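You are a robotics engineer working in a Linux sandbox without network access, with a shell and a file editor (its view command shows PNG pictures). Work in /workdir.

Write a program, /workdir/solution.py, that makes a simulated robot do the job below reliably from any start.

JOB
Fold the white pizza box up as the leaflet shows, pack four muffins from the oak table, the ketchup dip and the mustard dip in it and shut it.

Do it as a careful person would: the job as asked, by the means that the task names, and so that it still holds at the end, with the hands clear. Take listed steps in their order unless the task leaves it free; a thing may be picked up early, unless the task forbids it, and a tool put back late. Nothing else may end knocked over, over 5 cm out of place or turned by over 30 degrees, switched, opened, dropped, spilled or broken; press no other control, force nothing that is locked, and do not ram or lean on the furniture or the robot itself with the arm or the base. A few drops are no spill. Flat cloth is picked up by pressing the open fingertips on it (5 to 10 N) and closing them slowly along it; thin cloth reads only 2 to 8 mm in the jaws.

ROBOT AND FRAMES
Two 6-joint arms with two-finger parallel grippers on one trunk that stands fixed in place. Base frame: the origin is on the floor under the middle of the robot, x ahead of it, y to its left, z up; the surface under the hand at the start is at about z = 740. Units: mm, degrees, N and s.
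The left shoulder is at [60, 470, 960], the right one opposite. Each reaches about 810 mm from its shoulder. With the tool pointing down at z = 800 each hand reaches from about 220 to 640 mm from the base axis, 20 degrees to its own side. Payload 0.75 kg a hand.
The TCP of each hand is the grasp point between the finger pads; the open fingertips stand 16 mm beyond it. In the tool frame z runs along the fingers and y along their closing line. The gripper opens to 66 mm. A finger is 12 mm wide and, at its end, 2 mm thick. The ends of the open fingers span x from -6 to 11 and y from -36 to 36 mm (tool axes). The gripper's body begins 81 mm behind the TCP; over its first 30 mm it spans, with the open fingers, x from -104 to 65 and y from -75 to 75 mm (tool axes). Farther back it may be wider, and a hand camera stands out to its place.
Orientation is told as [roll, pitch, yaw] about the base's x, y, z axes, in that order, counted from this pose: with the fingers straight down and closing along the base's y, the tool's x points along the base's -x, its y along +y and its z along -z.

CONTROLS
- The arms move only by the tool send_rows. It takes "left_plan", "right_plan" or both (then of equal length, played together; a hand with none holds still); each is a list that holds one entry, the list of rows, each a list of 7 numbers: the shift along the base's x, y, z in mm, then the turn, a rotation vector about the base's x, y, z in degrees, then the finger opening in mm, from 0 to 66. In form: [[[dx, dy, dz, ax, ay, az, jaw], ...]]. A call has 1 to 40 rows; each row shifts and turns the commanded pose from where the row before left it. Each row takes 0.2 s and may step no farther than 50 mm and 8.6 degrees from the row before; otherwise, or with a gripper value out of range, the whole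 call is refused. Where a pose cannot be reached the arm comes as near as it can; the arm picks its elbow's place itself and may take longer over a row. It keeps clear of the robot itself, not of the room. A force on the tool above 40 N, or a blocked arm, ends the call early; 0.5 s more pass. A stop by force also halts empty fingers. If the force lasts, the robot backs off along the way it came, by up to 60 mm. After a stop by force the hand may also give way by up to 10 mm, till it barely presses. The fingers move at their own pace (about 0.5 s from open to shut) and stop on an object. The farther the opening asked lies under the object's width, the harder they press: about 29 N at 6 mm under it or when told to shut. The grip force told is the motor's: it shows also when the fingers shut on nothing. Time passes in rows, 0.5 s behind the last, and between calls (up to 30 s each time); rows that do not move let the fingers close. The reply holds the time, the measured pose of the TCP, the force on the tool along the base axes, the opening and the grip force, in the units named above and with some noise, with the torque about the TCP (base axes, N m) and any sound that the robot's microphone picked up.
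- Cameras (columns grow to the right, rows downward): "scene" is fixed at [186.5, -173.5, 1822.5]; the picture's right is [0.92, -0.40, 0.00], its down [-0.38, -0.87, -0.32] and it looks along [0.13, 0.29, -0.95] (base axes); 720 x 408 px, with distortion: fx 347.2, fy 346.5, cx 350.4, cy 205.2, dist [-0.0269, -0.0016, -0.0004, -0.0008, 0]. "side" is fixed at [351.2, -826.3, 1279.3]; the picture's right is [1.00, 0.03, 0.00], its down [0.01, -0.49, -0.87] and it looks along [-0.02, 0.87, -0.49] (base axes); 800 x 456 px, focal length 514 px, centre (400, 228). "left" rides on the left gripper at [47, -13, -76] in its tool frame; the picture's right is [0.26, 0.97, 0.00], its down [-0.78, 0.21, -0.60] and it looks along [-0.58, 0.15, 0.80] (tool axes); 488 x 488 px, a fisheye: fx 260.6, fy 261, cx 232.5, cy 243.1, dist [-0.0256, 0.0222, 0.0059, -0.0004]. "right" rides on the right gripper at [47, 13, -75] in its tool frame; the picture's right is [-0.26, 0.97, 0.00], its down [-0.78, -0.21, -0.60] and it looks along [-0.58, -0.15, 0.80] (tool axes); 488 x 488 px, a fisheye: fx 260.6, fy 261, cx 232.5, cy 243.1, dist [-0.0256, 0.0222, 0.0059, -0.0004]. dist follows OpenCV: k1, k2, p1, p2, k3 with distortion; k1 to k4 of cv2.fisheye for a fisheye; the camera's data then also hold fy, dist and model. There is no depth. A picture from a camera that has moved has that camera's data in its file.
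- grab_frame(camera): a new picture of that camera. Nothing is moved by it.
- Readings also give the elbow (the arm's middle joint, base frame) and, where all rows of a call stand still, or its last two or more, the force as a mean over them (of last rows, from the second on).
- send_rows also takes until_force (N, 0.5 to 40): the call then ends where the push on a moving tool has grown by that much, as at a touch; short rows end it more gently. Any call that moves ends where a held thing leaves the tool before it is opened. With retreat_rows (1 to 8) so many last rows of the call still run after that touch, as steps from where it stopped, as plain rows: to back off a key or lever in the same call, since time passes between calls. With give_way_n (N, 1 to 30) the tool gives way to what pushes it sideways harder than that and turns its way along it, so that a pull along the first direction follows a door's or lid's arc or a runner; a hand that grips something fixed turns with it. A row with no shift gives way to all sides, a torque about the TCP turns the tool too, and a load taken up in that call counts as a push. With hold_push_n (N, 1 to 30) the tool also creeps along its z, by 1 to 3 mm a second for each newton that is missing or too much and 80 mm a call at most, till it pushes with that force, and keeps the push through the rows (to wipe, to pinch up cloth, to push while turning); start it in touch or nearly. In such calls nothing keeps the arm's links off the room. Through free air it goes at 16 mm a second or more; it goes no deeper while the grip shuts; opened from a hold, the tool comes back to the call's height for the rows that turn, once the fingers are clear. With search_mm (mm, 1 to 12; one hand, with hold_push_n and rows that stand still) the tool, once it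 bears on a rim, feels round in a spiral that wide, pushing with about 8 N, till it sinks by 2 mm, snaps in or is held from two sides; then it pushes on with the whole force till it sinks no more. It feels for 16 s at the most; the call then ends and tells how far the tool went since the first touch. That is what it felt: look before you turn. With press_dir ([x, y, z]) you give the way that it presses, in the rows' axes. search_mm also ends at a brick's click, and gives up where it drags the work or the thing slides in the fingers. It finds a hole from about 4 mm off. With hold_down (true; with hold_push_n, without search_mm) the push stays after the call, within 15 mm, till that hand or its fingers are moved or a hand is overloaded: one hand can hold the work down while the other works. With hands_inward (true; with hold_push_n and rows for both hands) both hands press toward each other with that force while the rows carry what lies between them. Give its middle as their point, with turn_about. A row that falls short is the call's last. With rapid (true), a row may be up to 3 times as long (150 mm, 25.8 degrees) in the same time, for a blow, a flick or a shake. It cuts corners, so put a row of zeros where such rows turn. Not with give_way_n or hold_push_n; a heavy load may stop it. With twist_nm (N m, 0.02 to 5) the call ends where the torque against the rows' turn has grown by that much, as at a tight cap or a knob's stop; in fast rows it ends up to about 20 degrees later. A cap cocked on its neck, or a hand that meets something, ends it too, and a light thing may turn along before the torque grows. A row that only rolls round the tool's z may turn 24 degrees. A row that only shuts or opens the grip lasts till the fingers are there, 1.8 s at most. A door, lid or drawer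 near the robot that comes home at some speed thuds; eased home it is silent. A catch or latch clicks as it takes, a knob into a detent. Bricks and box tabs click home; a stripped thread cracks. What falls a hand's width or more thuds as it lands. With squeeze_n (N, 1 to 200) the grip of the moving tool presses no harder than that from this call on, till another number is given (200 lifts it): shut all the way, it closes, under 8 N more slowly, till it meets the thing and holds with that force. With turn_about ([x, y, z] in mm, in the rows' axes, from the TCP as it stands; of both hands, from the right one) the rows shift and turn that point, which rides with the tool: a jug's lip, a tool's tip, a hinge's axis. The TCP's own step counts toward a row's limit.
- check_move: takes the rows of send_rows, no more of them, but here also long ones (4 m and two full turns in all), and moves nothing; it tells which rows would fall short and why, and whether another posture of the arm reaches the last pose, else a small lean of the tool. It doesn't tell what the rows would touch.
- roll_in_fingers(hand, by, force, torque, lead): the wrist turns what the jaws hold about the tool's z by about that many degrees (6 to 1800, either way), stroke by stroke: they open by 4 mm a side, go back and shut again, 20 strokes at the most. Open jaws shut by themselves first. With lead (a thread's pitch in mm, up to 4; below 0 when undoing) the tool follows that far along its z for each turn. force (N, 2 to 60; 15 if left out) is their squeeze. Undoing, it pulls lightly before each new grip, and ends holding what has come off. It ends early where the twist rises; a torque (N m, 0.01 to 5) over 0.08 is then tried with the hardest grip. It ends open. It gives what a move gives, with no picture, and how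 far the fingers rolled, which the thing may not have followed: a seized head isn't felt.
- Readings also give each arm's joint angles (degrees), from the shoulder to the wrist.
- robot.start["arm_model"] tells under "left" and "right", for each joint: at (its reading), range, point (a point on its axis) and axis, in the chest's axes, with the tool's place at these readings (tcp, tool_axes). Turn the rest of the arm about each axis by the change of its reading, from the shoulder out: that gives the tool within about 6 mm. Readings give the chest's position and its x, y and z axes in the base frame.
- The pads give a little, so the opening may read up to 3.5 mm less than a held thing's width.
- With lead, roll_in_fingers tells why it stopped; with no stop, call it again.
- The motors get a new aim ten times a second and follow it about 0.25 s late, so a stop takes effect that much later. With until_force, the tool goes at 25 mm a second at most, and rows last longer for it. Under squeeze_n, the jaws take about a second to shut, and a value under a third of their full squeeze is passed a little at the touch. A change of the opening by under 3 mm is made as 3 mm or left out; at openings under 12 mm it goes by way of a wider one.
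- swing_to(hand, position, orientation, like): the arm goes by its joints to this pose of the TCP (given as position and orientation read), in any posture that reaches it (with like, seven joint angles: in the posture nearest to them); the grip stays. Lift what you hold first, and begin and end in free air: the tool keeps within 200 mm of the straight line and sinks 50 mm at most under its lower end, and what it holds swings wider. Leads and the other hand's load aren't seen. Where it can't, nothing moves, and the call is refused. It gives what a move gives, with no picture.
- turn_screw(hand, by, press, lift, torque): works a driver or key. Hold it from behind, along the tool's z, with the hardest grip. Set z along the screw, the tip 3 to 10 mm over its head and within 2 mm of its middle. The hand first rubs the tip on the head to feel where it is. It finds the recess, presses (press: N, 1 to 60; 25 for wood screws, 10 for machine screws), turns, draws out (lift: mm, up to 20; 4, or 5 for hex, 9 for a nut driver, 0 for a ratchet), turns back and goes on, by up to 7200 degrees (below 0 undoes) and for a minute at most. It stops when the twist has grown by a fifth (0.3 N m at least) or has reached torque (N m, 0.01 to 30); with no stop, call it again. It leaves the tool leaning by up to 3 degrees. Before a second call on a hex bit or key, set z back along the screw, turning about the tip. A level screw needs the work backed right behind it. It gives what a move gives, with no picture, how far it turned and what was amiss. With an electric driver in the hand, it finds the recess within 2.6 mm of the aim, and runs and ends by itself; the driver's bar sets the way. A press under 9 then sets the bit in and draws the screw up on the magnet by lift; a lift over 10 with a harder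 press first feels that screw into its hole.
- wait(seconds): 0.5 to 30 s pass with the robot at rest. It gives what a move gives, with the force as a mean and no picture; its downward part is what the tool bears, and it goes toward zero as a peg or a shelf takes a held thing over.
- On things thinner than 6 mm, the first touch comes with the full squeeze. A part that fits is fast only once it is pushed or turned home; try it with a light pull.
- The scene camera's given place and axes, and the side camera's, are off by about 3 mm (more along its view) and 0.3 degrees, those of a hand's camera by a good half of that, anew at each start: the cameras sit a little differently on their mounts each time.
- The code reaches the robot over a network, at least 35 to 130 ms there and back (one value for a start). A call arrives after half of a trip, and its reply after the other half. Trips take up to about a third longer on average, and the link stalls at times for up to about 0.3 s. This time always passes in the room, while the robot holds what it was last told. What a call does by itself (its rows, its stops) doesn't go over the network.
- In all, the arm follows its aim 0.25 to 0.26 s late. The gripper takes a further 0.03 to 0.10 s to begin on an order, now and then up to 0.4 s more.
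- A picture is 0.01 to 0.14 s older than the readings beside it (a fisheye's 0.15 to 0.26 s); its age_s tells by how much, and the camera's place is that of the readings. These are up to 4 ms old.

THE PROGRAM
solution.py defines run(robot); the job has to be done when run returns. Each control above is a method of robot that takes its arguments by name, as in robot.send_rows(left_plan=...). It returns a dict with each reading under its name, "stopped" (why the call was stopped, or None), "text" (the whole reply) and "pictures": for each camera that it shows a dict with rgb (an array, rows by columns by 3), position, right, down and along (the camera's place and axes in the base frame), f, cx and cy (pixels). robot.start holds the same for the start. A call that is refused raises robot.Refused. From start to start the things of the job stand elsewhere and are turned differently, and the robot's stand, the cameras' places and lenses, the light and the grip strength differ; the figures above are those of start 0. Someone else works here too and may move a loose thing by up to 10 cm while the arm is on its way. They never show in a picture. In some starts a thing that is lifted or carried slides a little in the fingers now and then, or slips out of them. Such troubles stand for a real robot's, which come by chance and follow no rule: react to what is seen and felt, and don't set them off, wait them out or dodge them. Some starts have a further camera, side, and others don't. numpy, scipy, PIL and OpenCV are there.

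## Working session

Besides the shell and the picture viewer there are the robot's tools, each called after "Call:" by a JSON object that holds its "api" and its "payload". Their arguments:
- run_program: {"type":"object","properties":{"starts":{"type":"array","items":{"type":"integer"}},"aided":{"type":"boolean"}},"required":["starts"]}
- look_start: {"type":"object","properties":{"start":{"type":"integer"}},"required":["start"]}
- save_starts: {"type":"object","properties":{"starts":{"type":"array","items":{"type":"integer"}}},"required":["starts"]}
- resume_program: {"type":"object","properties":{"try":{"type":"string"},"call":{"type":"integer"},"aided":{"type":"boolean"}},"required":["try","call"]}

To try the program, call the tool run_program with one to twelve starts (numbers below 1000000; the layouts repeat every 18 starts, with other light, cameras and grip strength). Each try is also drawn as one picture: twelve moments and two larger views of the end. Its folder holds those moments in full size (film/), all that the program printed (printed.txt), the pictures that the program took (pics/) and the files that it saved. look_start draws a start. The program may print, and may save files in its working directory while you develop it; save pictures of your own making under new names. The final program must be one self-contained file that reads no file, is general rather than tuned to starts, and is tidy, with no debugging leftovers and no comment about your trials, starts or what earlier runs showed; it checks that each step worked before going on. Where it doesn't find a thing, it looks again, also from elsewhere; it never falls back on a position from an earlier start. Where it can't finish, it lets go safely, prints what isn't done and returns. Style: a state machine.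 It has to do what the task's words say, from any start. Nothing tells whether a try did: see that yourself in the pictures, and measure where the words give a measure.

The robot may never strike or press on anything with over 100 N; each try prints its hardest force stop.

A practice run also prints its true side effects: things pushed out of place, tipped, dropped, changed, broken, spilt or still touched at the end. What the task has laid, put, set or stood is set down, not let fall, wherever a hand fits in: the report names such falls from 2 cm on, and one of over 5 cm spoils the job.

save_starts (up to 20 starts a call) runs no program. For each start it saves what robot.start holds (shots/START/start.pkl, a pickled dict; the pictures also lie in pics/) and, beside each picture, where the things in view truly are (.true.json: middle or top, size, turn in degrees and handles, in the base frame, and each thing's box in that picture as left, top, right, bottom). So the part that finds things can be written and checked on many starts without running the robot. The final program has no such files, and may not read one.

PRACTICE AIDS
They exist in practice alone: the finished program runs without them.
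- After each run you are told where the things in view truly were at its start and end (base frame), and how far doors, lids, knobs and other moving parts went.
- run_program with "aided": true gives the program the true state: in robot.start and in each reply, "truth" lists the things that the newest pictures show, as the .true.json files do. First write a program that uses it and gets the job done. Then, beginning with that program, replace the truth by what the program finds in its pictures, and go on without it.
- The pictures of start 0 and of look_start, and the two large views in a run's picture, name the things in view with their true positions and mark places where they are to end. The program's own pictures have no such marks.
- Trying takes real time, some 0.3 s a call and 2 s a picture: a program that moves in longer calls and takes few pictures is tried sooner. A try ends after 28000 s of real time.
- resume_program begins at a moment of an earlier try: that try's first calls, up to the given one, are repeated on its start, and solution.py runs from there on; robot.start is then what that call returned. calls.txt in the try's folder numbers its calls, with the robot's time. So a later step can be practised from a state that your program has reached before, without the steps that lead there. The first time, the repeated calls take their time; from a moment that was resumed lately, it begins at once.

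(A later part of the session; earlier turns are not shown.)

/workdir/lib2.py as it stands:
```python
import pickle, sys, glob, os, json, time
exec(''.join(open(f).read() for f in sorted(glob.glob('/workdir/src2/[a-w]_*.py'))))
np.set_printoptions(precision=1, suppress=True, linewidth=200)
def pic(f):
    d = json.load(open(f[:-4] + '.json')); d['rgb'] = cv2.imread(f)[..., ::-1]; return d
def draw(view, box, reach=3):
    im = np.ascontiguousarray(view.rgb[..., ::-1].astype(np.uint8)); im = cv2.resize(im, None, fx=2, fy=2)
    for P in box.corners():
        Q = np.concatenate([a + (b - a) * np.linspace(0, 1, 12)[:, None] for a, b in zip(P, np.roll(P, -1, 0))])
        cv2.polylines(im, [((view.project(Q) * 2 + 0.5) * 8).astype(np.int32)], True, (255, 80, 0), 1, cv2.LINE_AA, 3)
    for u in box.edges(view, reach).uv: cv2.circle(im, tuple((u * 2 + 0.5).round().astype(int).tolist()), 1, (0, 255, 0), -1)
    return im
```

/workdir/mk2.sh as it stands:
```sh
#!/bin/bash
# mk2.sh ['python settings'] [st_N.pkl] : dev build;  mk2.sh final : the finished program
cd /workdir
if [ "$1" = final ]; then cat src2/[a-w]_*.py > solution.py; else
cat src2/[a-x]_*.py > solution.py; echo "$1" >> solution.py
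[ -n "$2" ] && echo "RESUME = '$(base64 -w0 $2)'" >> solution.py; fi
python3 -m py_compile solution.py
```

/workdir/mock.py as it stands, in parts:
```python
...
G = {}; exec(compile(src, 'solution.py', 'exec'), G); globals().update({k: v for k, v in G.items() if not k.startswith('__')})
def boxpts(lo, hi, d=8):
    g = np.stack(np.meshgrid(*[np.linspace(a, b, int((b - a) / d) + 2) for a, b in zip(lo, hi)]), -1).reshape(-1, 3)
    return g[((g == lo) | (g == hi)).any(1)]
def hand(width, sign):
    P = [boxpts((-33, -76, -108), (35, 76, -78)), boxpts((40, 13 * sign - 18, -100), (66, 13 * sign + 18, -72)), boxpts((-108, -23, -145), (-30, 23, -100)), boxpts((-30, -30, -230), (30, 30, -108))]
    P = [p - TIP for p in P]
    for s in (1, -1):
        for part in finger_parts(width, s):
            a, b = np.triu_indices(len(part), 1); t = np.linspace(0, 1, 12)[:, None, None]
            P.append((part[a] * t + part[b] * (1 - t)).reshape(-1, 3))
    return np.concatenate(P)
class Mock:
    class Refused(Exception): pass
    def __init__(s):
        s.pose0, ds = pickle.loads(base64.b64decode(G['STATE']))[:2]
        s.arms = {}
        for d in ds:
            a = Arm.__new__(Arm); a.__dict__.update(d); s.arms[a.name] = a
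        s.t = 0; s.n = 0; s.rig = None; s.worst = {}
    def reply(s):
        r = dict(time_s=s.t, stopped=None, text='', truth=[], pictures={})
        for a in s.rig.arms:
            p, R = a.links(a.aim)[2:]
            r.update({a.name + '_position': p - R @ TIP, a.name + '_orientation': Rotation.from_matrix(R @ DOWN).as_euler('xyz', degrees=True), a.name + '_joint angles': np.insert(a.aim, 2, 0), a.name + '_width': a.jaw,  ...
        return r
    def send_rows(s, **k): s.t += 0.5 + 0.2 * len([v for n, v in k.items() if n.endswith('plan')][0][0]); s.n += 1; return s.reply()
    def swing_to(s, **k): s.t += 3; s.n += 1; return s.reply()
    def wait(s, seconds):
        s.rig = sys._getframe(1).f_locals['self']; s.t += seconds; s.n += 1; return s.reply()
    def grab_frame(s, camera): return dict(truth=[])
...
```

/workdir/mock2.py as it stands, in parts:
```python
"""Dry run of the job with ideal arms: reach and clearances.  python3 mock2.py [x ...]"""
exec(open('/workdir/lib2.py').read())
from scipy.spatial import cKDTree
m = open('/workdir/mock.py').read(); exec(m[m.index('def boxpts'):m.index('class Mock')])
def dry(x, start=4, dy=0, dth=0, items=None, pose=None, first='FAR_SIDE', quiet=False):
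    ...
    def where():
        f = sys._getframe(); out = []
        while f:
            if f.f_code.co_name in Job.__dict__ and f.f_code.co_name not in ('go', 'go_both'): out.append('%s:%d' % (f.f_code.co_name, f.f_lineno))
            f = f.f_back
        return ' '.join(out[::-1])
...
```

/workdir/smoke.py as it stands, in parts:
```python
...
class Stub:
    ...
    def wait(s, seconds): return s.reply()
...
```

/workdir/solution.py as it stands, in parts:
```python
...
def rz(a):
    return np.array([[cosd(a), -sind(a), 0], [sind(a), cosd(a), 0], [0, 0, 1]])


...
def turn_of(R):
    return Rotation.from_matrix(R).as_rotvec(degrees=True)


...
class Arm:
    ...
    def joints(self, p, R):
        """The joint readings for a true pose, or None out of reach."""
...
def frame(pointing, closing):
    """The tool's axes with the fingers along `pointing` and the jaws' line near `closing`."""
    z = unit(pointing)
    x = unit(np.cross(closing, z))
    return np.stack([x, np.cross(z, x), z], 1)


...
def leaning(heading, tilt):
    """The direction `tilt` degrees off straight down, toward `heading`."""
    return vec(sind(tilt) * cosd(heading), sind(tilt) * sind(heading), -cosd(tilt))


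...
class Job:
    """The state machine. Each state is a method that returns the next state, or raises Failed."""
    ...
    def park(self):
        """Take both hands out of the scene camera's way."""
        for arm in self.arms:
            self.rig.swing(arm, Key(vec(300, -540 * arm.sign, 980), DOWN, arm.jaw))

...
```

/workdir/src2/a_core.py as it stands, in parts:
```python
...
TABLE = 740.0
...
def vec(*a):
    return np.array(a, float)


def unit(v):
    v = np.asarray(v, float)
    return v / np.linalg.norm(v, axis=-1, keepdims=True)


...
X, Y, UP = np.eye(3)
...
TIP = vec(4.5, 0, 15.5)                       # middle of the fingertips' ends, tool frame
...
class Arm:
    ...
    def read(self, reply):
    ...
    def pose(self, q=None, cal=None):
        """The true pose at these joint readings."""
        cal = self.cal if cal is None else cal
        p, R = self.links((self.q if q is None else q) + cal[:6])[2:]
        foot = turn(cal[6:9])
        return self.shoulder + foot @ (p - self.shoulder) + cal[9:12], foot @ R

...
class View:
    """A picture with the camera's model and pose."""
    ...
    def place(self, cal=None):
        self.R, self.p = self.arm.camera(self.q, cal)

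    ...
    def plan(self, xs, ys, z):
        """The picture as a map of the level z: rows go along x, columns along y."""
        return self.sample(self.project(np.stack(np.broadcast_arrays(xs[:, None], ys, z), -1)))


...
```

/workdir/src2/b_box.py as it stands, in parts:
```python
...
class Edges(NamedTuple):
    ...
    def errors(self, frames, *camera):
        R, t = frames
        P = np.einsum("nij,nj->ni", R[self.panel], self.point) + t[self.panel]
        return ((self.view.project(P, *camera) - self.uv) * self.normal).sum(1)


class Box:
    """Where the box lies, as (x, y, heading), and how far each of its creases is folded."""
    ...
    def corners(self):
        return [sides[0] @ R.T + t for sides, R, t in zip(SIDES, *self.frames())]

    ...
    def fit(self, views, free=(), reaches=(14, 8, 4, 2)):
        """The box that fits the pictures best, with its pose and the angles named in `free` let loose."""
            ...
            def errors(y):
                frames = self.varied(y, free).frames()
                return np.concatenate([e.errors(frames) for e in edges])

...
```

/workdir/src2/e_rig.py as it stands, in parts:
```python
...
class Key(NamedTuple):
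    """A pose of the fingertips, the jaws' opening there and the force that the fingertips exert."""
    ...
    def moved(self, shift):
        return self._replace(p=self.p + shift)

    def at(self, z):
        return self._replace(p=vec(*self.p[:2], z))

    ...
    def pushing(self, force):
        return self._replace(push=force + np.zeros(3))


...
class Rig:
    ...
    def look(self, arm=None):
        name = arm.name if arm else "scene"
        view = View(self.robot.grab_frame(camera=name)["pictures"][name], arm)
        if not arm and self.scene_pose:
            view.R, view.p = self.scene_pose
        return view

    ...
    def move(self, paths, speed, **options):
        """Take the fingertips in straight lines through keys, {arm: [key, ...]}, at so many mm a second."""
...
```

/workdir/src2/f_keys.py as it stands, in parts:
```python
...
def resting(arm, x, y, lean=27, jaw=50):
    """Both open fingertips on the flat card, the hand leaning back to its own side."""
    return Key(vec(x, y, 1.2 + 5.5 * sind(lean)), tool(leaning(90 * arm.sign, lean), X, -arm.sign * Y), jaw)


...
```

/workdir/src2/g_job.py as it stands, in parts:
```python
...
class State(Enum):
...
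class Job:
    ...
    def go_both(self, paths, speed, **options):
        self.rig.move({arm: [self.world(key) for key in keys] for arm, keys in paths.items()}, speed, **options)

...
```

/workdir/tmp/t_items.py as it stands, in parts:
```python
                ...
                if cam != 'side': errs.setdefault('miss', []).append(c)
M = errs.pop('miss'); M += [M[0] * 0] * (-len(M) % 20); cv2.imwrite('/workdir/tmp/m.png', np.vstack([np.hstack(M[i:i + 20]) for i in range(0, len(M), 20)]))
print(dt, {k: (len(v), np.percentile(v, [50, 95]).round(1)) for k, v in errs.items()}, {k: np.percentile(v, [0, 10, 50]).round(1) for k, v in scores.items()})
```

```bash
cd /workdir && cut -c1-260 runs/064_start9/log.txt; cat > tmp/a.py <<'E'
exec(open('/workdir/lib2.py').read())
m = open('/workdir/mock.py').read(); exec(m[m.index('def boxpts'):m.index('class Mock')])
for name, arm, hi, p, R, jaw, last in pickle.load(open('/workdir/runs/064_start9/probe.pkl','rb')):
    H = hand(jaw, -1 if arm == 'left' else 1); P = H @ R.T + vec(hi, *p[1:])
    out = []
    for zt in (800, 830, 860, 890, 920):
        k = P[:, 2] < zt; i = np.where(k, P[:, 0], 1e4).argmin(); out.append('%d:%.0f%s' % (zt, P[i, 0], (H[i] + TIP).round().astype(int)))
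    print(name, arm[0], round(hi), *out)
E
python3 tmp/a.py
```

```text
sweep right 265.2 [275. -50. 750.] right hand would fall short: row 3 (row 3: the arm would meet the robot's body; short by 4.0 mm and 0.0 degrees; no clear posture reaches the last pose from here; it does with the tool turned by [-11.
lift right 260.5 [264.  20. 745.] right hand would fall short: row 3 (row 3: the arm would meet the robot's body; short by 3.0 mm and 0.0 degrees; no clear posture reaches the last pose from here; it does with the tool turned by [-11.
lifthigh right 209.7 [264.  20. 838.] right hand would fall short: row 3 (row 3: the arm would meet the robot's body; short by 3.0 mm and 0.0 degrees; no clear posture reaches the last pose from here; it does with the tool turned by [-11.
lift35 right 242.5 [260.  20. 768.] right hand would fall short: row 3 (row 3: the arm would meet the robot's body; short by 4.0 mm and 0.0 degrees; no clear posture reaches the last pose from here; it does with the tool turned by [-11.
grip 270 5 -48 740 left 236.2 [251. 269. 749.] left hand would fall short: row 3 (row 3: the arm would meet the robot's body; short by 4.0 mm and 0.0 degrees; no clear posture reaches the last pose from here; it does with the tool turned by [-10.0
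grip 270 5 0 740 left 235.5 [251. 270. 749.] left hand would fall short: row 3 (row 3: the arm would meet the robot's body; short by 4.0 mm and 0.0 degrees; no clear posture reaches the last pose from here; it does with the tool turned by [-11.0
grip 270 5 -90 740 left 237.0 [250. 269. 749.] left hand would fall short: row 3 (row 3: the arm would meet the robot's body; short by 4.0 mm and 0.0 degrees; no clear posture reaches the last pose from here; it does with the tool turned by [0.0, 
grip 270 20 -48 740 left 325.3 [252. 267. 750.] None
grip 270 5 -48 790 left 220.6 [251. 269. 799.] left hand would fall short: row 3 (row 3: the arm would meet the robot's body; short by 4.0 mm and 0.0 degrees; no clear posture reaches the last pose from here; it does with the tool turned by [-10.0
grip 270 5 -48 840 left 130.8 [251. 269. 849.] 
grip 200 5 -110 740 left 240.2 [250. 199. 749.] left hand would fall short: row 3 (row 3: the arm would meet the robot's body; short by 4.0 mm and 0.0 degrees; no clear posture reaches the last pose from here; it does with the tool turned by [5.0, 
grip 150 20 -90 740 left 250.3 [250. 147. 750.] left hand would fall short: row 3 (row 3: the arm would meet the robot's body; short by 4.0 mm and 0.0 degrees; no clear posture reaches the last pose from here; it does with the tool turned by [0.0, 
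grip 400 5 -20 740 left 238.6 [251. 400. 749.] left hand would fall short: row 3 (row 3: the arm would meet the robot's body; short by 4.0 mm and 0.0 degrees; no clear posture reaches the last pose from here; it does with the tool turned by [-14.0
grip 270 5 -48 740 right 236.2 [ 251. -269.  749.] right hand would fall short: row 3 (row 3: the arm would meet the robot's body; short by 4.0 mm and 0.0 degrees; no clear posture reaches the last pose from here; it does with the tool turned by [-11.
grip 270 5 0 740 right 235.5 [ 251. -270.  749.] right hand would fall short: row 3 (row 3: the arm would meet the robot's body; short by 4.0 mm and 0.0 degrees; no clear posture reaches the last pose from here; it does with the tool turned by [-11.
grip 270 5 -90 740 right 237.0 [ 250. -269.  749.] right hand would fall short: row 3 (row 3: the arm would meet the robot's body; short by 4.0 mm and 0.0 degrees; no clear posture reaches the last pose from here; it does with the tool turned by [-11.
sweep r 265 800:199[ 30  56 -54] 830:174[-10  76 -78] 860:169[ -18   76 -108] 890:168[ -33   76 -108] 920:168[ -33   76 -108]
lift r 260 800:204[ 30  51 -57] 830:177[ 35  76 -93] 860:174[ -33   76 -100] 890:174[ -33   76 -108] 920:174[ -33   76 -108]
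lifthigh r 210 800:274[ -33  -76 -108] 830:274[ -33  -76 -108] 860:168[ 19  40 -16] 890:154[ 30  51 -53] 920:126[  5  76 -78]
lift35 r 242 800:195[ 19  44 -27] 830:186[ 30  51 -64] 860:158[  35   76 -100] 890:156[ -33   76 -108] 920:156[ -33   76 -108]
grip 270 5 -48 740 l 236 800:177[ 25 -57 -37] 830:170[ 30 -59 -67] 860:153[ 35 -76 -93] 890:152[  35  -76 -108] 920:152[  35  -76 -108]
grip 270 5 0 740 l 235 800:210[ 25  57 -37] 830:202[ 30  37 -67] 860:164[  66  -31 -100] 890:164[  66  -31 -100] 920:164[  66  -31 -100]
grip 270 5 -90 740 l 237 800:180[ 24 -57 -37] 830:178[-26 -59 -54] 860:161[-33 -76 -86] 890:161[ -33  -76 -108] 920:161[ -33  -76 -108]
grip 270 20 -48 740 l 325 800:253[ 28 -59 -46] 830:228[ 35 -76 -78] 860:221[  35  -76 -108] 890:221[  35  -76 -108] 920:221[  35  -76 -108]
grip 270 5 -48 790 l 221 800:192[ 10 -34  16] 830:174[ 19 -48 -16] 860:158[ 28 -59 -47] 890:138[ 35 -76 -78] 920:137[  35  -76 -108]
grip 270 5 -48 840 l 131 800:92[ -33  -76 -108] 830:92[ -33  -76 -108] 860:96[ 13 -39   5] 890:78[ 22 -52 -27] 920:65[ 30 -59 -57]
grip 200 5 -110 740 l 240 800:183[-18 -55 -32] 830:177[-26 -59 -52] 860:159[-33 -76 -78] 890:159[-33 -76 -78] 920:159[-33 -76 -78]
grip 150 20 -90 740 l 250 800:191[ 26 -59 -42] 830:174[ 27 -76 -78] 860:174[-33 -76 -86] 890:174[ -33  -76 -108] 920:174[ -33  -76 -108]
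grip 400 5 -20 740 l 239 800:196[ 25 -57 -37] 830:187[ 30 -59 -67] 860:161[  66  -31 -100] 890:161[  66  -31 -100] 920:161[  66  -31 -100]
grip 270 5 -48 740 r 236 800:177[ 25  57 -37] 830:170[ 30  59 -67] 860:153[ 35  76 -93] 890:152[  35   76 -108] 920:152[  35   76 -108]
grip 270 5 0 740 r 235 800:210[ 25  57 -37] 830:202[ 30  37 -67] 860:164[  66   -5 -100] 890:164[  66   -5 -100] 920:164[  66   -5 -100]
grip 270 5 -90 740 r 237 800:180[ 24  57 -37] 830:178[-26  59 -54] 860:161[-33  76 -86] 890:161[ -33   76 -108] 920:161[ -33   76 -108]
```

```bash
cd /workdir && cat > tmp/probe.py <<'E'

import pickle
def run(robot):
    job = Job(robot); rig = job.rig; out = []; log = open('log.txt', 'w')
    def ok(arm, p, R):
        if arm.joints(p, R) is None: return None
        def row(a, b): return [*((b[0] - b[1] @ TIP) - (a[0] - a[1] @ TIP)).tolist(), *turn_of(b[1] @ a[1].T).tolist(), jaw]
        hi = vec(330, p[1], 900)
        rows = [row(arm.cmd, (hi, R)), row((hi, R), (vec(330, p[1], p[2]), R)), row((vec(330, p[1], p[2]), R), (p, R))]
        return robot.check_move(**{arm.name + '_plan': [rows]})['text']
    job.park(); arm = job.right
    cases = [(y, 749, 0, 0, 0, 66) for y in (50, 0, -60, -120, -180, -240)] + [(y, z, 0, 0, 0, 66) for y in (-20, -200) for z in (765, 780, 795, 810, 825, 840)]
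    cases += [(y, 749, hd, lean, roll, 66) for y in (-20, -200) for hd, lean, roll in ((0, 10, 0), (180, 10, 180), (180, 20, 180), (90, 20, 0), (90, 20, 90), (90, 40, 0), (0, 0, 45), (0, 0, 90), (0, 0, 135))]
    cases += [(-20, 749, 0, 0, 90, 20)]
    for y, z, hd, lean, roll, jaw in cases:
        R = frame(leaning(hd, lean), rz(hd) @ Y) @ rz(roll); jaw = float(jaw); lo, hi = 150.0, 310.0; last = ''
        for _ in range(7):
            m = (lo + hi) / 2; t = ok(arm, vec(m, y, z), R)
            if t is None or 'short by' in t: lo = m; last = t
            else: hi = m
        out.append((hi, y, z, R, jaw, last)); print(y, z, hd, lean, roll, jaw, '->', round(hi, 1), 'body' if last and 'body' in last else str(last)[:80], file=log, flush=True)
    pickle.dump(out, open('probe.pkl', 'wb'))
E
cat src2/[a-w]_*.py tmp/probe.py > solution.py && python3 -m py_compile solution.py
```

```text
(no output)
```

Call:
{"api": "run_program", "payload": {"starts": [9]}}

```text
start 9: the program ran to its end; ended at 22 s after 255 calls; force stops 0; side effects: none; picture: runs/065_start9/film.png
truly, at the start (base frame, mm): white pizza box middle [429.0, 92.0, 741.0], turned 176.0 degrees; muffin middle [238.0, 367.0, 756.0], turned -42.0 degrees; white pizza box inside top [429.0, 90.0, 743.0], turned 176.0 degrees; muffin middle [571.0, 343.0, 756.0], turned 78.0 degrees; muffin middle [442.0, 392.0, 756.0], turned 61.0 degrees; muffin middle [368.0, 365.0, 756.0], turned 8.0 degrees; ketchup dip middle [501.0, -332.0, 755.0], turned -119.0 degrees; mustard dip middle [326.0, -380.0, 755.0], turned 131.0 degrees; white pizza box right back ear middle [301.0, -22.0, 741.0], turned to 0.0 degrees (shut 90.0, open 0.0); white pizza box back wall middle [421.0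, -33.0, 741.0], turned to -0.0 degrees (shut 90.0, open 0.0); white pizza box right lid wing middle [303.0, -149.0, 741.0], turned to 0.0 degrees (shut 90.0, open 0.0); white pizza box lid middle [412.0, -153.0, 741.0], turned to 0.0 degrees (shut 90.0, open 0.0); white pizza box right front ear middle [318.0, 223.0, 741.0], turned to -0.0 degrees (shut 90.0, open 0.0); white pizza box right side middle [309.0, 100.0, 741.0], turned to 0.0 degrees (shut 90.0, open 0.0); white pizza box inner wall middle [442.0, 280.0, 741.0], turned to -0.0 degrees (shut 90.0, open 0.0); white pizza box wall top middle [440.0, 249.0, 741.0], turned to -0.0 degrees (shut 90.0, open 0.0)
truly, at the end (base frame, mm): white pizza box middle [429.0, 92.0, 741.0], turned 176.0 degrees; muffin middle [238.0, 367.0, 756.0], turned -42.0 degrees; white pizza box inside top [429.0, 90.0, 743.0], turned 176.0 degrees; muffin middle [571.0, 343.0, 756.0], turned 78.0 degrees; muffin middle [442.0, 392.0, 756.0], turned 61.0 degrees; muffin middle [368.0, 365.0, 756.0], turned 8.0 degrees; ketchup dip middle [501.0, -332.0, 755.0], turned -119.0 degrees; mustard dip middle [326.0, -380.0, 755.0], turned 131.0 degrees; spindle middle [475.0, -830.0, 824.0], turned -90.0 degrees; white pizza box lid flap middle [405.0, -268.0, 741.0], turned to 0.0 degrees (shut 90.0, open 0.0); white pizza box inner wall middle [442.0, 280.0, 741.0], turned to -0.0 degrees (shut 90.0, open 0.0); white pizza box right front ear middle [318.0, 223.0, 741.0], turned to -0.0 degrees (shut 90.0, open 0.0); white pizza box wall top middle [440.0, 249.0, 741.0], turned to -0.0 degrees (shut 90.0, open 0.0); spindle holder middle [475.0, -830.0, 754.0], turned -90.0 degrees; white pizza box front wall middle [438.0, 217.0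, 741.0], turned to -0.0 degrees (shut 90.0, open 0.0)
truly, parts that move: white pizza box right back ear turns from 90 (shut) to 0 (open) degrees: 0 at the start, 0 to 0 on the way, 0 at the end; white pizza box back wall turns from 90 (shut) to 0 (open) degrees: -0 at the start, -0 to -0 on the way, -0 at the end; white pizza box right lid wing turns from 90 (shut) to 0 (open) degrees: 0 at the start, 0 to 0 on the way, 0 at the end; white pizza box lid turns from 90 (shut) to 0 (open) degrees: 0 at the start, 0 to 0 on the way, 0 at the end; white pizza box right front ear turns from 90 (shut) to 0 (open) degrees: -0 at the start, -0 to -0 on the way, -0 at the end; white pizza box right side turns from 90 (shut) to 0 (open) degrees: 0 at the start, 0 to 0 on the way, 0 at the end; white pizza box inner wall turns from 90 (shut) to 0 (open) degrees: -0 at the start, -0 to -0 on the way, -0 at the end; white pizza box wall top turns from 90 (shut) to 0 (open) degrees: -0 at the start, -0 to -0 on the way, -0 at the end
```

```bash
cd /workdir && cat runs/065_start9/log.txt | paste - - -
```

```text
50 749 0 0 0 66.0 -> 200.0 body	0 749 0 0 0 66.0 -> 198.8 body	-60 749 0 0 0 66.0 -> 196.2 body
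-120 749 0 0 0 66.0 -> 197.5 body	-180 749 0 0 0 66.0 -> 196.2 body	-240 749 0 0 0 66.0 -> 206.2 body
-20 765 0 0 0 66.0 -> 195.0 body	-20 780 0 0 0 66.0 -> 186.2 body	-20 795 0 0 0 66.0 -> 183.8 body
-20 810 0 0 0 66.0 -> 183.8 body	-20 825 0 0 0 66.0 -> 178.8 body	-20 840 0 0 0 66.0 -> 151.2 
-200 765 0 0 0 66.0 -> 197.5 body	-200 780 0 0 0 66.0 -> 188.8 body	-200 795 0 0 0 66.0 -> 185.0 body
-200 810 0 0 0 66.0 -> 186.2 body	-200 825 0 0 0 66.0 -> 183.8 body	-200 840 0 0 0 66.0 -> 151.2 
-20 749 0 10 0 66.0 -> 245.0 body	-20 749 180 10 180 66.0 -> 187.5 body	-20 749 180 20 180 66.0 -> 177.5 body
-20 749 90 20 0 66.0 -> 247.5 body	-20 749 90 20 90 66.0 -> 226.2 body	-20 749 90 40 0 66.0 -> 250.0 body
-20 749 0 0 45 66.0 -> 231.2 body	-20 749 0 0 90 66.0 -> 232.5 body	-20 749 0 0 135 66.0 -> 310.0 right hand would fall short: row 1, 2, 3 (row 1: joint 6 at its end (1 is at the
-200 749 0 10 0 66.0 -> 248.8 body	-200 749 180 10 180 66.0 -> 185.0 body	-200 749 180 20 180 66.0 -> 176.2 body
-200 749 90 20 0 66.0 -> 246.2 body	-200 749 90 20 90 66.0 -> 226.2 body	-200 749 90 40 0 66.0 -> 250.0 body
-200 749 0 0 45 66.0 -> 236.2 body	-200 749 0 0 90 66.0 -> 232.5 body	-200 749 0 0 135 66.0 -> 310.0 None
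-20 749 0 0 90 20.0 -> 232.5 body		
```

```bash
cd /workdir
cat > tmp/a.py <<'E'
exec(open('/workdir/lib2.py').read())
ims = []
for s in range(18):
    v = View(pic(f'/workdir/shots/{s}/pics/000_scene.png'))
    rgb, seen = v.plan(np.arange(120, 340, 2.0), np.arange(-500, 500, 2.0)[::-1], TABLE)
    im = np.ascontiguousarray((255 * (rgb[::-1, :, ::-1] / 255) ** 0.6).astype(np.uint8))
    for x in (150, 200, 250, 300):
        r = int((338 - x) / 2); cv2.line(im, (0, r), (12, r), (0, 255, 0), 1); cv2.line(im, (235, r), (245, r), (0, 255, 0), 1)
    cv2.putText(im, str(s), (15, 15), 0, 0.5, (0, 255, 255), 1); ims.append(im)
cv2.imwrite('/workdir/tmp/m.png', np.vstack([np.hstack(ims[i:i + 3]) for i in range(0, 18, 3)]))
E
python3 tmp/a.py
```

```text
(no output)
```

View /workdir/tmp/m.png

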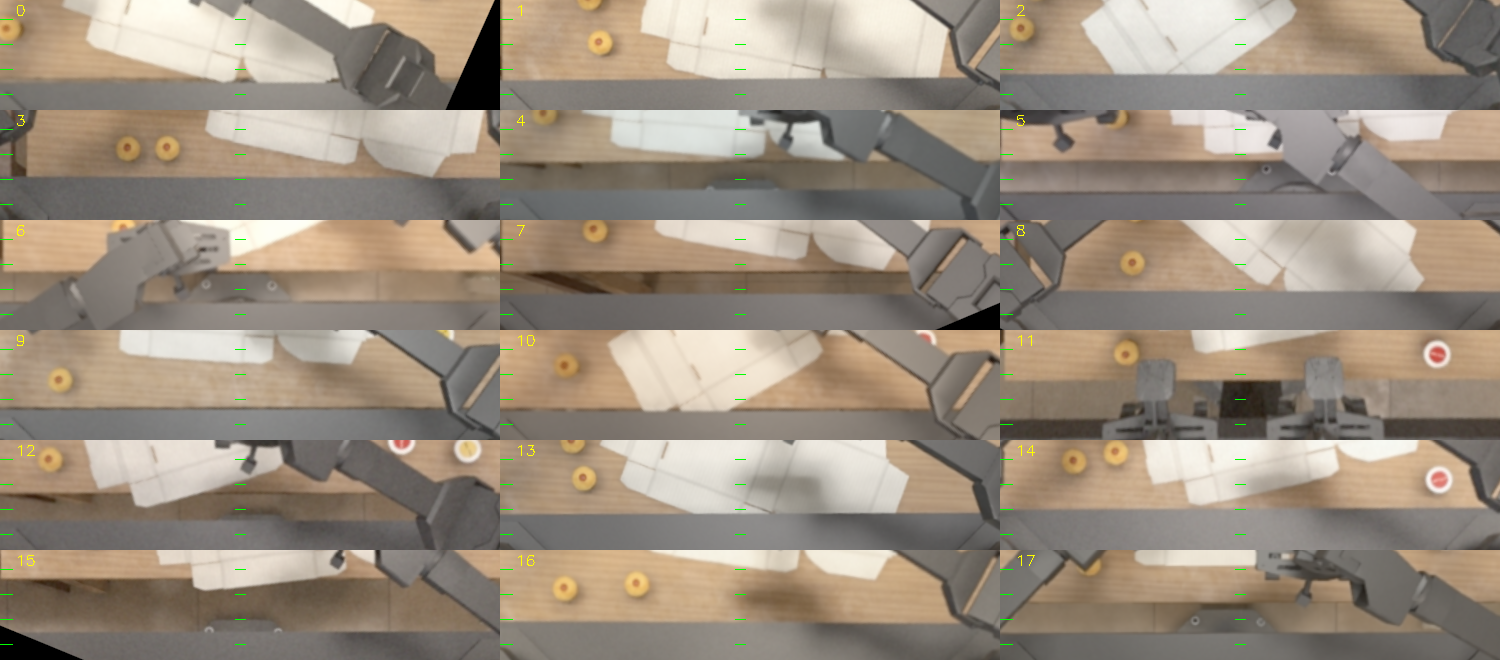

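```bash
cd /workdir && cat > tmp/a.py <<'E'
exec(open('/workdir/lib2.py').read())
ims = []
for s in range(18):
    v = View(pic(f'/workdir/shots/{s}/pics/000_scene.png'))
    rgb, seen = v.plan(np.arange(480, 760, 2.5), np.arange(-600, 600, 2.5)[::-1], TABLE)
    im = np.ascontiguousarray((255 * (rgb[::-1, :, ::-1] / 255) ** 0.8).astype(np.uint8))
    for P in Box((405, 20, 0)).corners():
        cv2.polylines(im, [np.c_[(597.5 - P[:, 1]) / 2.5, (757.5 - P[:, 0]) / 2.5].round().astype(np.int32)], True, (255, 0, 0), 1)
    for x in (550, 600, 650, 700):
        r = int((757.5 - x) / 2.5); cv2.line(im, (0, r), (12, r), (0, 255, 0), 1)
    cv2.putText(im, str(s), (15, 15), 0, 0.5, (0, 255, 255), 1); ims.append(im)
cv2.imwrite('/workdir/tmp/m.png', np.vstack([np.hstack(ims[i:i + 3]) for i in range(0, 18, 3)]))
E
python3 tmp/a.py
```

```text
(no output)
```

View /workdir/tmp/m.png

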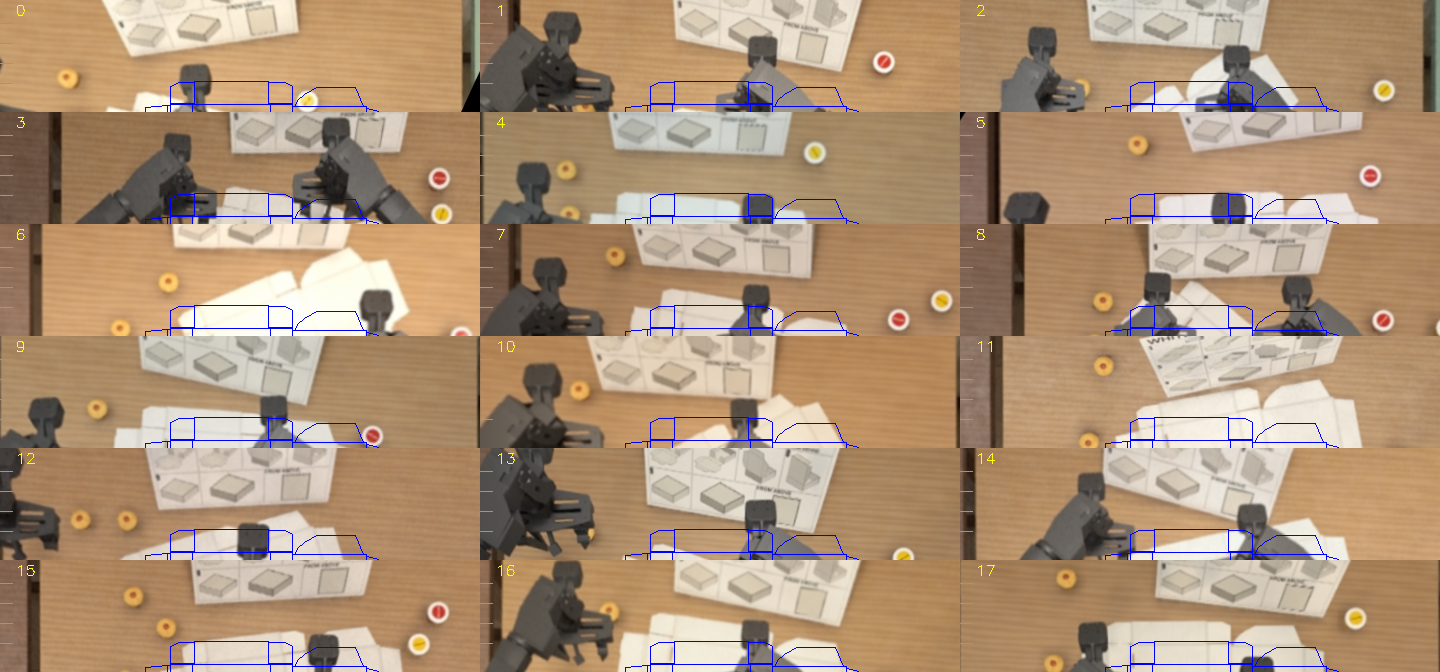

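```bash
cd /workdir && awk '/== ALIGN/,/== RECOVER/' runs/063_start16/log.txt | grep -vE "^ [0-9]+ L[0-9]+ +$" | awk 'NF>14 || /fit/' | grep -E " l .* r |fit" | cut -c1-190 | head -24; awk '/== CLEAR/,/== ALIGN/' runs/063_start9/log.txt | cut -c1-150 | head -12;  awk '/== CLEAR/,/== ALIGN/' runs/063_start16/log.txt | cut -c1-150 | head -12
```

```text
 fit 52 [456.4 39.6 -7.8] d [-3.6 1.6 0.2] 191/194 195/198 316/328
 53 L1143 l [-0 60 9] off [-1.3 1.4 -0.6] w50.4 f0 F[-1 1 3] r [-0 -200 8] off [0.7 -0.3 1 ] w50.0 f0 F[2 2 4] 
 54 L1144 l [-0 60 3] off [-1.5 1.6 -0.9] w50.4 f0 F[0 -0 14] r [0 -200 2] off [-0.8 -0.9 -1.1] w50.0 f0 F[1 -0 13] 
 55 L1149 l [-69 31 3] off [-2.4 1.3 -0.1] w50.0 f0 F[10 -3 5] r [-34 -226 2] off [-2.1 -2.4 -0.8] w50.4 f0 F[9 9 3] box [418 22 -5 0]
 56 L1151 l [-0 60 90] off [1.1 -0.4 0.9] w50.4 f0 F[-0 1 -5] r [-0 -200 90] off [0.8 0.1 1.4] w50.0 f0 F[1 0 -5] 
 fit 64 [414.4 23.2 -5 ] d [-3.6 1.2 0 ] 185/187 185/188 320/334
 65 L1143 l [0 60 9] off [-0.5 0.5 0.2] w50.4 f0 F[-8 6 3] r [0 -200 8] off [-1.4 -0.7 -1 ] w50.0 f0 F[-3 -4 3] 
 66 L1144 l [0 60 3] off [-0.1 0.3 -0.8] w50.4 f0 F[0 -1 12] r [0 -200 2] off [-1.1 -0.2 -1 ] w50.0 f0 F[-1 -0 17] 
 67 L1149 l [-27 55 3] off [-3.7 2 -0.2] w50.8 f0 F[10 -3 4] r [-5 -204 2] off [-2.8 -1.8 -0.9] w50.4 f1 F[9 8 3] box [405 19 -4 0]
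 68 L1151 l [-0 60 90] off [1.6 0.1 1.1] w50.4 f0 F[1 -2 -6] r [-0 -200 90] off [0.6 -1.2 0.4] w50.0 f0 F[-1 -1 -6] 
 fit 76 [401.4 19.7 -3 ] d [-3.6 0.7 0 ] 185/189 199/204 320/333
 77 L1143 l [-0 60 9] off [0.6 0.7 0.8] w50.4 f0 F[-6 5 3] r [-0 -200 8] off [-0.4 -0.1 0.5] w50.0 f0 F[0 1 2] 
 78 L1144 l [-0 60 3] off [1.5 0.6 -0.4] w50.4 f0 F[8 -8 12] r [-0 -200 2] off [-1.1 -0.5 -0.7] w50.0 f0 F[1 1 13] 
 79 L1149 l [-13 60 3] off [-2.9 1.8 -0.2] w51.2 f2 F[10 -5 5] r [1 -200 2] off [0.2 -1.1 -1.1] w49.6 f0 F[-9 -4 12] box [403 19 -3 0]
 80 L1151 l [-0 60 90] off [1.7 1.1 1.2] w50.4 f0 F[-0 -1 -5] r [-0 -200 90] off [-0.4 -0.5 0.4] w50.0 f0 F[-1 -2 -6] 
 fit 88 [399.8 19.6 -2 ] d [-3.2 0.6 1 ] 187/190 197/202 319/331
 89 L1143 l [-0 60 9] off [0.4 0.5 0.4] w50.4 f0 F[-7 5 3] r [0 -200 8] off [-0.6 -0.2 1.1] w50.0 f0 F[2 1 4] 
 90 L1144 l [-0 60 3] off [0.5 1.1 -0.5] w50.4 f0 F[0 -2 12] r [-0 -200 2] off [-1.6 -1.1 -1.2] w50.0 f0 F[3 1 16] 
 91 L1149 l [-10 60 3] off [-3.8 1.8 -0.2] w51.2 f2 F[10 -5 2] r [-1 -200 2] off [-2.1 -1.7 -0.9] w50.4 f2 F[1 -5 14] box [401 19 -2 0]
 92 L1151 l [-0 60 90] off [1 0.6 1.4] w50.4 f0 F[-1 1 -6] r [-0 -200 90] off [-0.2 -0.4 0.5] w50.0 f0 F[-2 -1 -6] 
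 fit 100 [397.6 20.3 -1.7] d [-3.4 1.3 0.3] 186/189 202/205 313/327
 101 L1143 l [0 60 9] off [-0 1.4 0.9] w50.4 f0 F[-7 5 3] r [-0 -200 8] off [0.1 1.4 1 ] w50.0 f0 F[2 1 3] 
 102 L1144 l [0 60 3] off [0.5 1.1 -0.6] w50.4 f0 F[-0 -2 13] r [0 -200 2] off [-0.7 0.7 -1 ] w50.0 f0 F[4 3 14] 
 103 L1149 l [-7 60 3] off [-4 2.2 -0.1] w51.2 f2 F[9 -5 3] r [0 -200 2] off [-0.5 -0.3 -1 ] w49.6 f0 F[-9 -1 13] 
== CLEAR call 33 t 68 
 34 L1410 r [102 -417 51] off [-2.5 -0.3 -0.9] w66.0 f0 F[1 1 3] 
 36 L1411 
 38 L1422 r [101 -419 6] off [-0.5 -1.2 0.4] w66.0 f0 F[3 1 3] 
 39 L1423 r [101 -419 6] off [-1.4 -1.6 -1.2] w46.4 f8 F[4 1 7] 
 40 L1430 r [158 -459 45] off [-3.2 -2.3 -1.9] w46.4 f8 F[-11 -2 2] 
 41 L1432 r [158 -459 6] off [-2.3 -2.4 -1.3] w46.4 f8 F[-5 -1 4] 
 42 L1435 r [158 -459 6] off [-1.5 -1.9 -1.7] w54.3 f0 F[-1 0 4] 
 43 L1436 r [158 -459 80] off [-1 -1.4 1.3] w54.3 f0 F[-0 0 -5] 
 44 L1126 r [158 -459 120] off [-1.2 -1.2 2.2] w54.3 f0 F[-1 -0 -5] 
 45 L1410 r [-69 -477 51] off [-0.3 3 3.6] w64.4 f0 F[2 -0 4] 
 47 L1411 
== CLEAR call 33 t 65 
 34 L1410 l [-219 153 51] off [-0.4 0.3 1.5] w66.0 f0 F[0 -0 3] 
 36 L1411 
 38 L1422 l [-218 155 6] off [-0.7 3 -1 ] w66.0 f0 F[1 1 3] 
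 39 L1423 l [-218 155 6] off [-0.7 2.6 -2.3] w39.6 f2 F[2 -1 2] 
 40 L1430 l [-245 199 45] off [-1 0.3 -1.6] w39.6 f2 F[1 -1 4] 
 >> 41 left hand out of reach, approached as far as the arm can: row 5 (row 5: the arm would meet the robot's body; short by 6.0 mm and 0.0 degrees)
 41 L1432 l [-245 199 6] off [0.1 1.5 5.5] w39.6 f2 F[1 -2 4] 
 42 L1435 l [-245 199 6] off [-0.5 1 5.3] w47.6 f0 F[1 -1 4] 
 43 L1436 l [-245 199 80] off [1 -0.9 6.8] w47.6 f0 F[-1 -0 -7] 
 44 L1126 l [-245 199 120] off [-0.3 -0.3 5.8] w47.6 f0 F[0 -1 -6] 
 goal [392 20 0] [('muff', 412, 312), ('muff', 610, 274), ('muff', 250, 361), ('must', 439, -421), ('ketc', 357, -482), ('muff', 240, 270)]
```

```bash
cd /workdir && grep -n "def drag" -A22 runs/022_start4/solution.py | cut -c1-220; grep -n "drag(" runs/022_start4/solution.py | cut -c1-200; cut -c1-200 runs/022_start4/log.txt | head -20
```

```text
err [1.8 0.6 0.4] [-0.3  0.1 -0.2  0.2  0.  -0.3]
err [-1.1  0.7 -1.2] [-0.1  0.   0.2  0.1  0.  -0.2]
err [ 0.1 -0.8  0.2] [ 0.1  0.1 -0.1  0.1  0.  -0.1]
err [-0.2 -0.3  1.3] [-0.1 -0.2 -0.   0.4  0.1 -0.2]
err [-0.3  1.3  0. ] [-0.1 -0.1  0.   2.4 -0.  -2.3]
err [-0.2 -0.4  0.5] [ 0.1 -0.1  0.  -0.2 -0.   0.4]
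err [ 1.7 -2.2 -0.2] [-0.3 -0.2  0.4  0.1 -0.2 -0.3]
err [-0.7  0.2 -0.6] [ 0.1  0.   0.  -0.1 -0.   0.1]
err [-1.  -0.9 -1.6] [-0.   0.   0.2  0.2 -0.2 -0. ]
err [-0.3 -1.1 -0.9] [-0.1  0.1  0.   0.1  0.3 -0.1]
err [-0.  -0.1 -0.2] [ 0.1  0.   0.  -0.8  0.   0.8]
err [-0.4 -0.6 -0.7] [-0.  -0.2  0.5 -0.  -0.5  0.1]
pose [402.6 113.9  -5. ] [1. 1. 1. 1. 1. 1. 1. 1. 1. 1. 1. 1.]
[ 0.6  0.1 -0.1 -2.9 -1.   1.7  0.2 -0.  -0.1 -1.4 -3.3  1.   0.   0.  -0.   0.4 -0.7 -1.1] [ 0.5  0.  -0.4 -2.3  0.4 -0.3 -0.   0.2  0.1  0.4  2.7 -1.3 -0.  -0.2 -0.1  0.5 -0.2 -3.1]
down  {} ([-3.0, 1.0, -1.0], 0, 0)
      left aim [ -0.  125.    2.5] -y [-26.9 125.2   1.6] +y [ 24.  124.8   1.7] w 50.9 f 0.1 F [-0.4  0.7 14.2]
      right aim [  -0.  -200.     2.5] -y [  22.7 -200.9    1.1] +y [ -26.3 -201.2    1. ] w 49.0 f 0.1 F [ 3.5  4.1 16.8]
dragged  {} ([5.0, 17.0, 0.0], -1, 0)
      left aim [  0.  125.    2.5] -y [-19.9 134.4   1.8] +y [ 31.  134.6   2.1] w 50.9 f 0.0 F [-4.  12.1 17.2]
      right aim [  -0.  -200.     2.5] -y [  22.1 -200.6    1.4] +y [ -26.9 -200.9    1.3] w 49.0 f 0.4 F [5.3 6.4 1.4]
```

```bash
cd /workdir && cat > tmp/e.py <<'E'
def far_side(self):
    spy = self.rig.robot
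    def trial(shift, N, lean, speed, ff=0.4, jaw=50):
        keys = {self.left: resting(self.left, 0, 60, lean[0], jaw), self.right: resting(self.right, 0, -200, lean[1], jaw)}
        b0 = self.box.pose.copy()
        self.go_both({arm: [key.at(30), key.moved(6 * UP)] for arm, key in keys.items()}, 100)
        self.go_both({arm: [key, key.pushing(-N * UP)] for arm, key in keys.items()}, 20)
        end = Box(b0 + shift); paths = {}
        for arm, key in keys.items():
            pull = ff * N * unit(end.place(key.p) - self.box.place(key.p) + 1e-6) - N * UP
            paths[arm] = [Key(box.place(key.p), box.axes @ key.R, key.jaw, pull) for box in (self.box, end)]
        self.rig.move(paths, speed)
        self.box = end
        self.go_both({arm: [key, key.at(70)] for arm, key in keys.items()}, 60)
        self.rig.wait(0.5); views = [self.rig.look(a) for a in self.arms]; self.box = self.box.fit(views, (), (24, 14, 8, 4, 2))
        say('trial', shift, N, lean, speed, ff, jaw, '->', self.box.pose - b0)
    for N, lean, speed in ((10, (20, 8), 50), (20, (20, 8), 50), (10, (20, 8), 15), (10, (40, 30), 50), (5, (20, 8), 50), (10, (20, 8), 120)):
        trial(vec(30, 0, 0), N, lean, speed); trial(vec(-30, 0, 0), N, lean, speed)
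    trial(vec(0, 30, 0), 10, (20, 8), 50); trial(vec(0, -30, 0), 10, (20, 8), 50)
    trial(vec(0, 0, 6), 10, (20, 8), 50); trial(vec(0, 0, -6), 10, (20, 8), 50)
    return State.DONE
Job.far_side = far_side
E
./mk2.sh "$(cat tmp/e.py)" runs/063_start4/st_65.pkl
```

```text
(no output)
```

Call:
{"api": "resume_program", "payload": {"try": "063_start4", "call": 65, "aided": true}}

```text
start 4: the program ran to its end; ended at 259 s after 112 calls; force stops 0; side effects: none; picture: runs/066_start4/film.png
truly, at the start (base frame, mm): white pizza box middle [400.0, 115.0, 741.0], turned 175.0 degrees; muffin middle [606.0, 378.0, 756.0], turned 129.0 degrees; white pizza box inside top [400.0, 113.0, 743.0], turned 175.0 degrees; muffin middle [495.0, 370.0, 756.0], turned 60.0 degrees; muffin middle [330.0, 407.0, 756.0], turned -29.0 degrees; muffin middle [416.0, 418.0, 756.0], turned 14.0 degrees; ketchup dip middle [380.0, -469.0, 755.0], turned 65.0 degrees; mustard dip middle [643.0, -231.0, 755.0], turned -150.0 degrees; white pizza box inner wall middle [417.0, 303.0, 741.0], turned to -0.0 degrees (shut 90.0, open 0.0); white pizza box wall top middle [414.0, 271.0, 741.0], turned to -0.0 degrees (shut 90.0, open 0.0); white pizza box front wall middle [411.0, 240.0, 741.0], turned to -0.0 degrees (shut 90.0, open 0.0); white pizza box right front ear middle [291.0, 247.0, 741.0], turned to -0.0 degrees (shut 90.0, open 0.0); white pizza box right back ear middle [270.0, 3.0, 741.0], turned to 0.0 degrees (shut 90.0, open 0.0); white pizza box right lid wing middle [270.0, -124.0, 741.0], turned to 0.0 degrees (shut 90.0, open 0.0); white pizza box left front ear middle [530.0, 227.0, 741.0], turned to -0.0 degrees (shut 90.0, open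 0.0); white pizza box back wall middle [389.0, -10.0, 741.0], turned to -0.0 degrees (shut 90.0, open 0.0)
truly, at the end (base frame, mm): white pizza box middle [420.0, 8.0, 741.0], turned 180.0 degrees; muffin middle [606.0, 378.0, 756.0], turned 129.0 degrees; white pizza box inside top [420.0, 7.0, 743.0], turned 180.0 degrees; muffin middle [495.0, 370.0, 756.0], turned 60.0 degrees; muffin middle [330.0, 407.0, 756.0], turned -29.0 degrees; muffin middle [416.0, 418.0, 756.0], turned 14.0 degrees; ketchup dip middle [380.0, -469.0, 755.0], turned 65.0 degrees; mustard dip middle [643.0, -231.0, 755.0], turned -150.0 degrees; white pizza box lid middle [418.0, -237.0, 741.0], turned to 0.0 degrees (shut 90.0, open 0.0); white pizza box front wall middle [420.0, 134.0, 742.0], turned to 0.0 degrees (shut 90.0, open 0.0); white pizza box back wall middle [419.0, -117.0, 741.0], turned to -0.0 degrees (shut 90.0, open 0.0); white pizza box wall top middle [421.0, 166.0, 742.0], turned to 0.0 degrees (shut 90.0, open 0.0); white pizza box right lid wing middle [309.0, -240.0, 742.0], turned to 0.5 degrees (shut 90.0, open 0.0); white pizza box inner wall middle [421.0, 197.0, 742.0], turned to 0.0 degrees (shut 90.0, open 0.0); white pizza box right back ear middle [299.0, -114.0, 742.0], turned to 0.3 degrees (shut 90.0, open 0.0); white pizza box left front ear middle [540.0, 130.0, 742.0], turned to 0.1 degrees (shut 90.0, open 0.0)
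truly, parts that move: white pizza box inner wall turns from 90 (shut) to 0 (open) degrees: -0 at the start, -0 to -0 on the way, 0 at the end; white pizza box wall top turns from 90 (shut) to 0 (open) degrees: -0 at the start, -0 to -0 on the way, 0 at the end; white pizza box front wall turns from 90 (shut) to 0 (open) degrees: -0 at the start, -0 to 0.1 on the way, 0 at the end; white pizza box right front ear turns from 90 (shut) to 0 (open) degrees: -0 at the start, -0 to -0 on the way, 0 at the end; white pizza box right back ear turns from 90 (shut) to 0 (open) degrees: 0 at the start, 0 to 0.3 on the way, 0.3 at the end; white pizza box right lid wing turns from 90 (shut) to 0 (open) degrees: 0 at the start, 0 to 0.5 on the way, 0.5 at the end; white pizza box left front ear turns from 90 (shut) to 0 (open) degrees: -0 at the start, -0 to 0.1 on the way, 0.1 at the end; white pizza box back wall turns from 90 (shut) to 0 (open) degrees: -0 at the start, -0 to -0 on the way, -0 at the end
The box is folded, packed and shut.
```

```bash
cd /workdir && cut -c1-200 runs/066*/log.txt
```

```text
== FAR_SIDE call 65 t 0 
trial [30 0 0] 10 (20, 8) 50 0.4 50 -> [25.2 -0.6 0.2]
trial [-30 0 0] 10 (20, 8) 50 0.4 50 -> [-24.1 -0.3 -0.1]
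trial [30 0 0] 20 (20, 8) 50 0.4 50 -> [27.4 -1 0.3]
trial [-30 0 0] 20 (20, 8) 50 0.4 50 -> [-27.1 -0.4 -0.7]
trial [30 0 0] 10 (20, 8) 15 0.4 50 -> [27.2 -2.1 0.4]
trial [-30 0 0] 10 (20, 8) 15 0.4 50 -> [-23.6 0 -0.7]
trial [30 0 0] 10 (40, 30) 50 0.4 50 -> [27 -0.7 0.2]
trial [-30 0 0] 10 (40, 30) 50 0.4 50 -> [-23.3 -0.6 -0.1]
trial [30 0 0] 5 (20, 8) 50 0.4 50 -> [23.2 -0.7 0.4]
trial [-30 0 0] 5 (20, 8) 50 0.4 50 -> [-19.9 -0.4 -0.3]
trial [30 0 0] 10 (20, 8) 120 0.4 50 -> [24.9 -2.1 -0.1]
trial [-30 0 0] 10 (20, 8) 120 0.4 50 -> [-24.5 0 0 ]
trial [0 30 0] 10 (20, 8) 50 0.4 50 -> [-0.6 25.9 0.5]
trial [0 -30 0] 10 (20, 8) 50 0.4 50 -> [2.2 -26.5 -0.6]
trial [0 0 6] 10 (20, 8) 50 0.4 50 -> [-0.7 0.5 3.8]
trial [0 0 -6] 10 (20, 8) 50 0.4 50 -> [1.8 -2 -3 ]
END 177 259 s; real 105 box [420 8 0 0] [('muff', 179, 372, 13, 0), ('muff', 68, 362, 13, 0), ('muff', -97, 398, 13, 0), ('muff', -11, 410, 13, 0), ('ketc', -38, -478, 12, 0), ('must', 222, -237, 12, 
```

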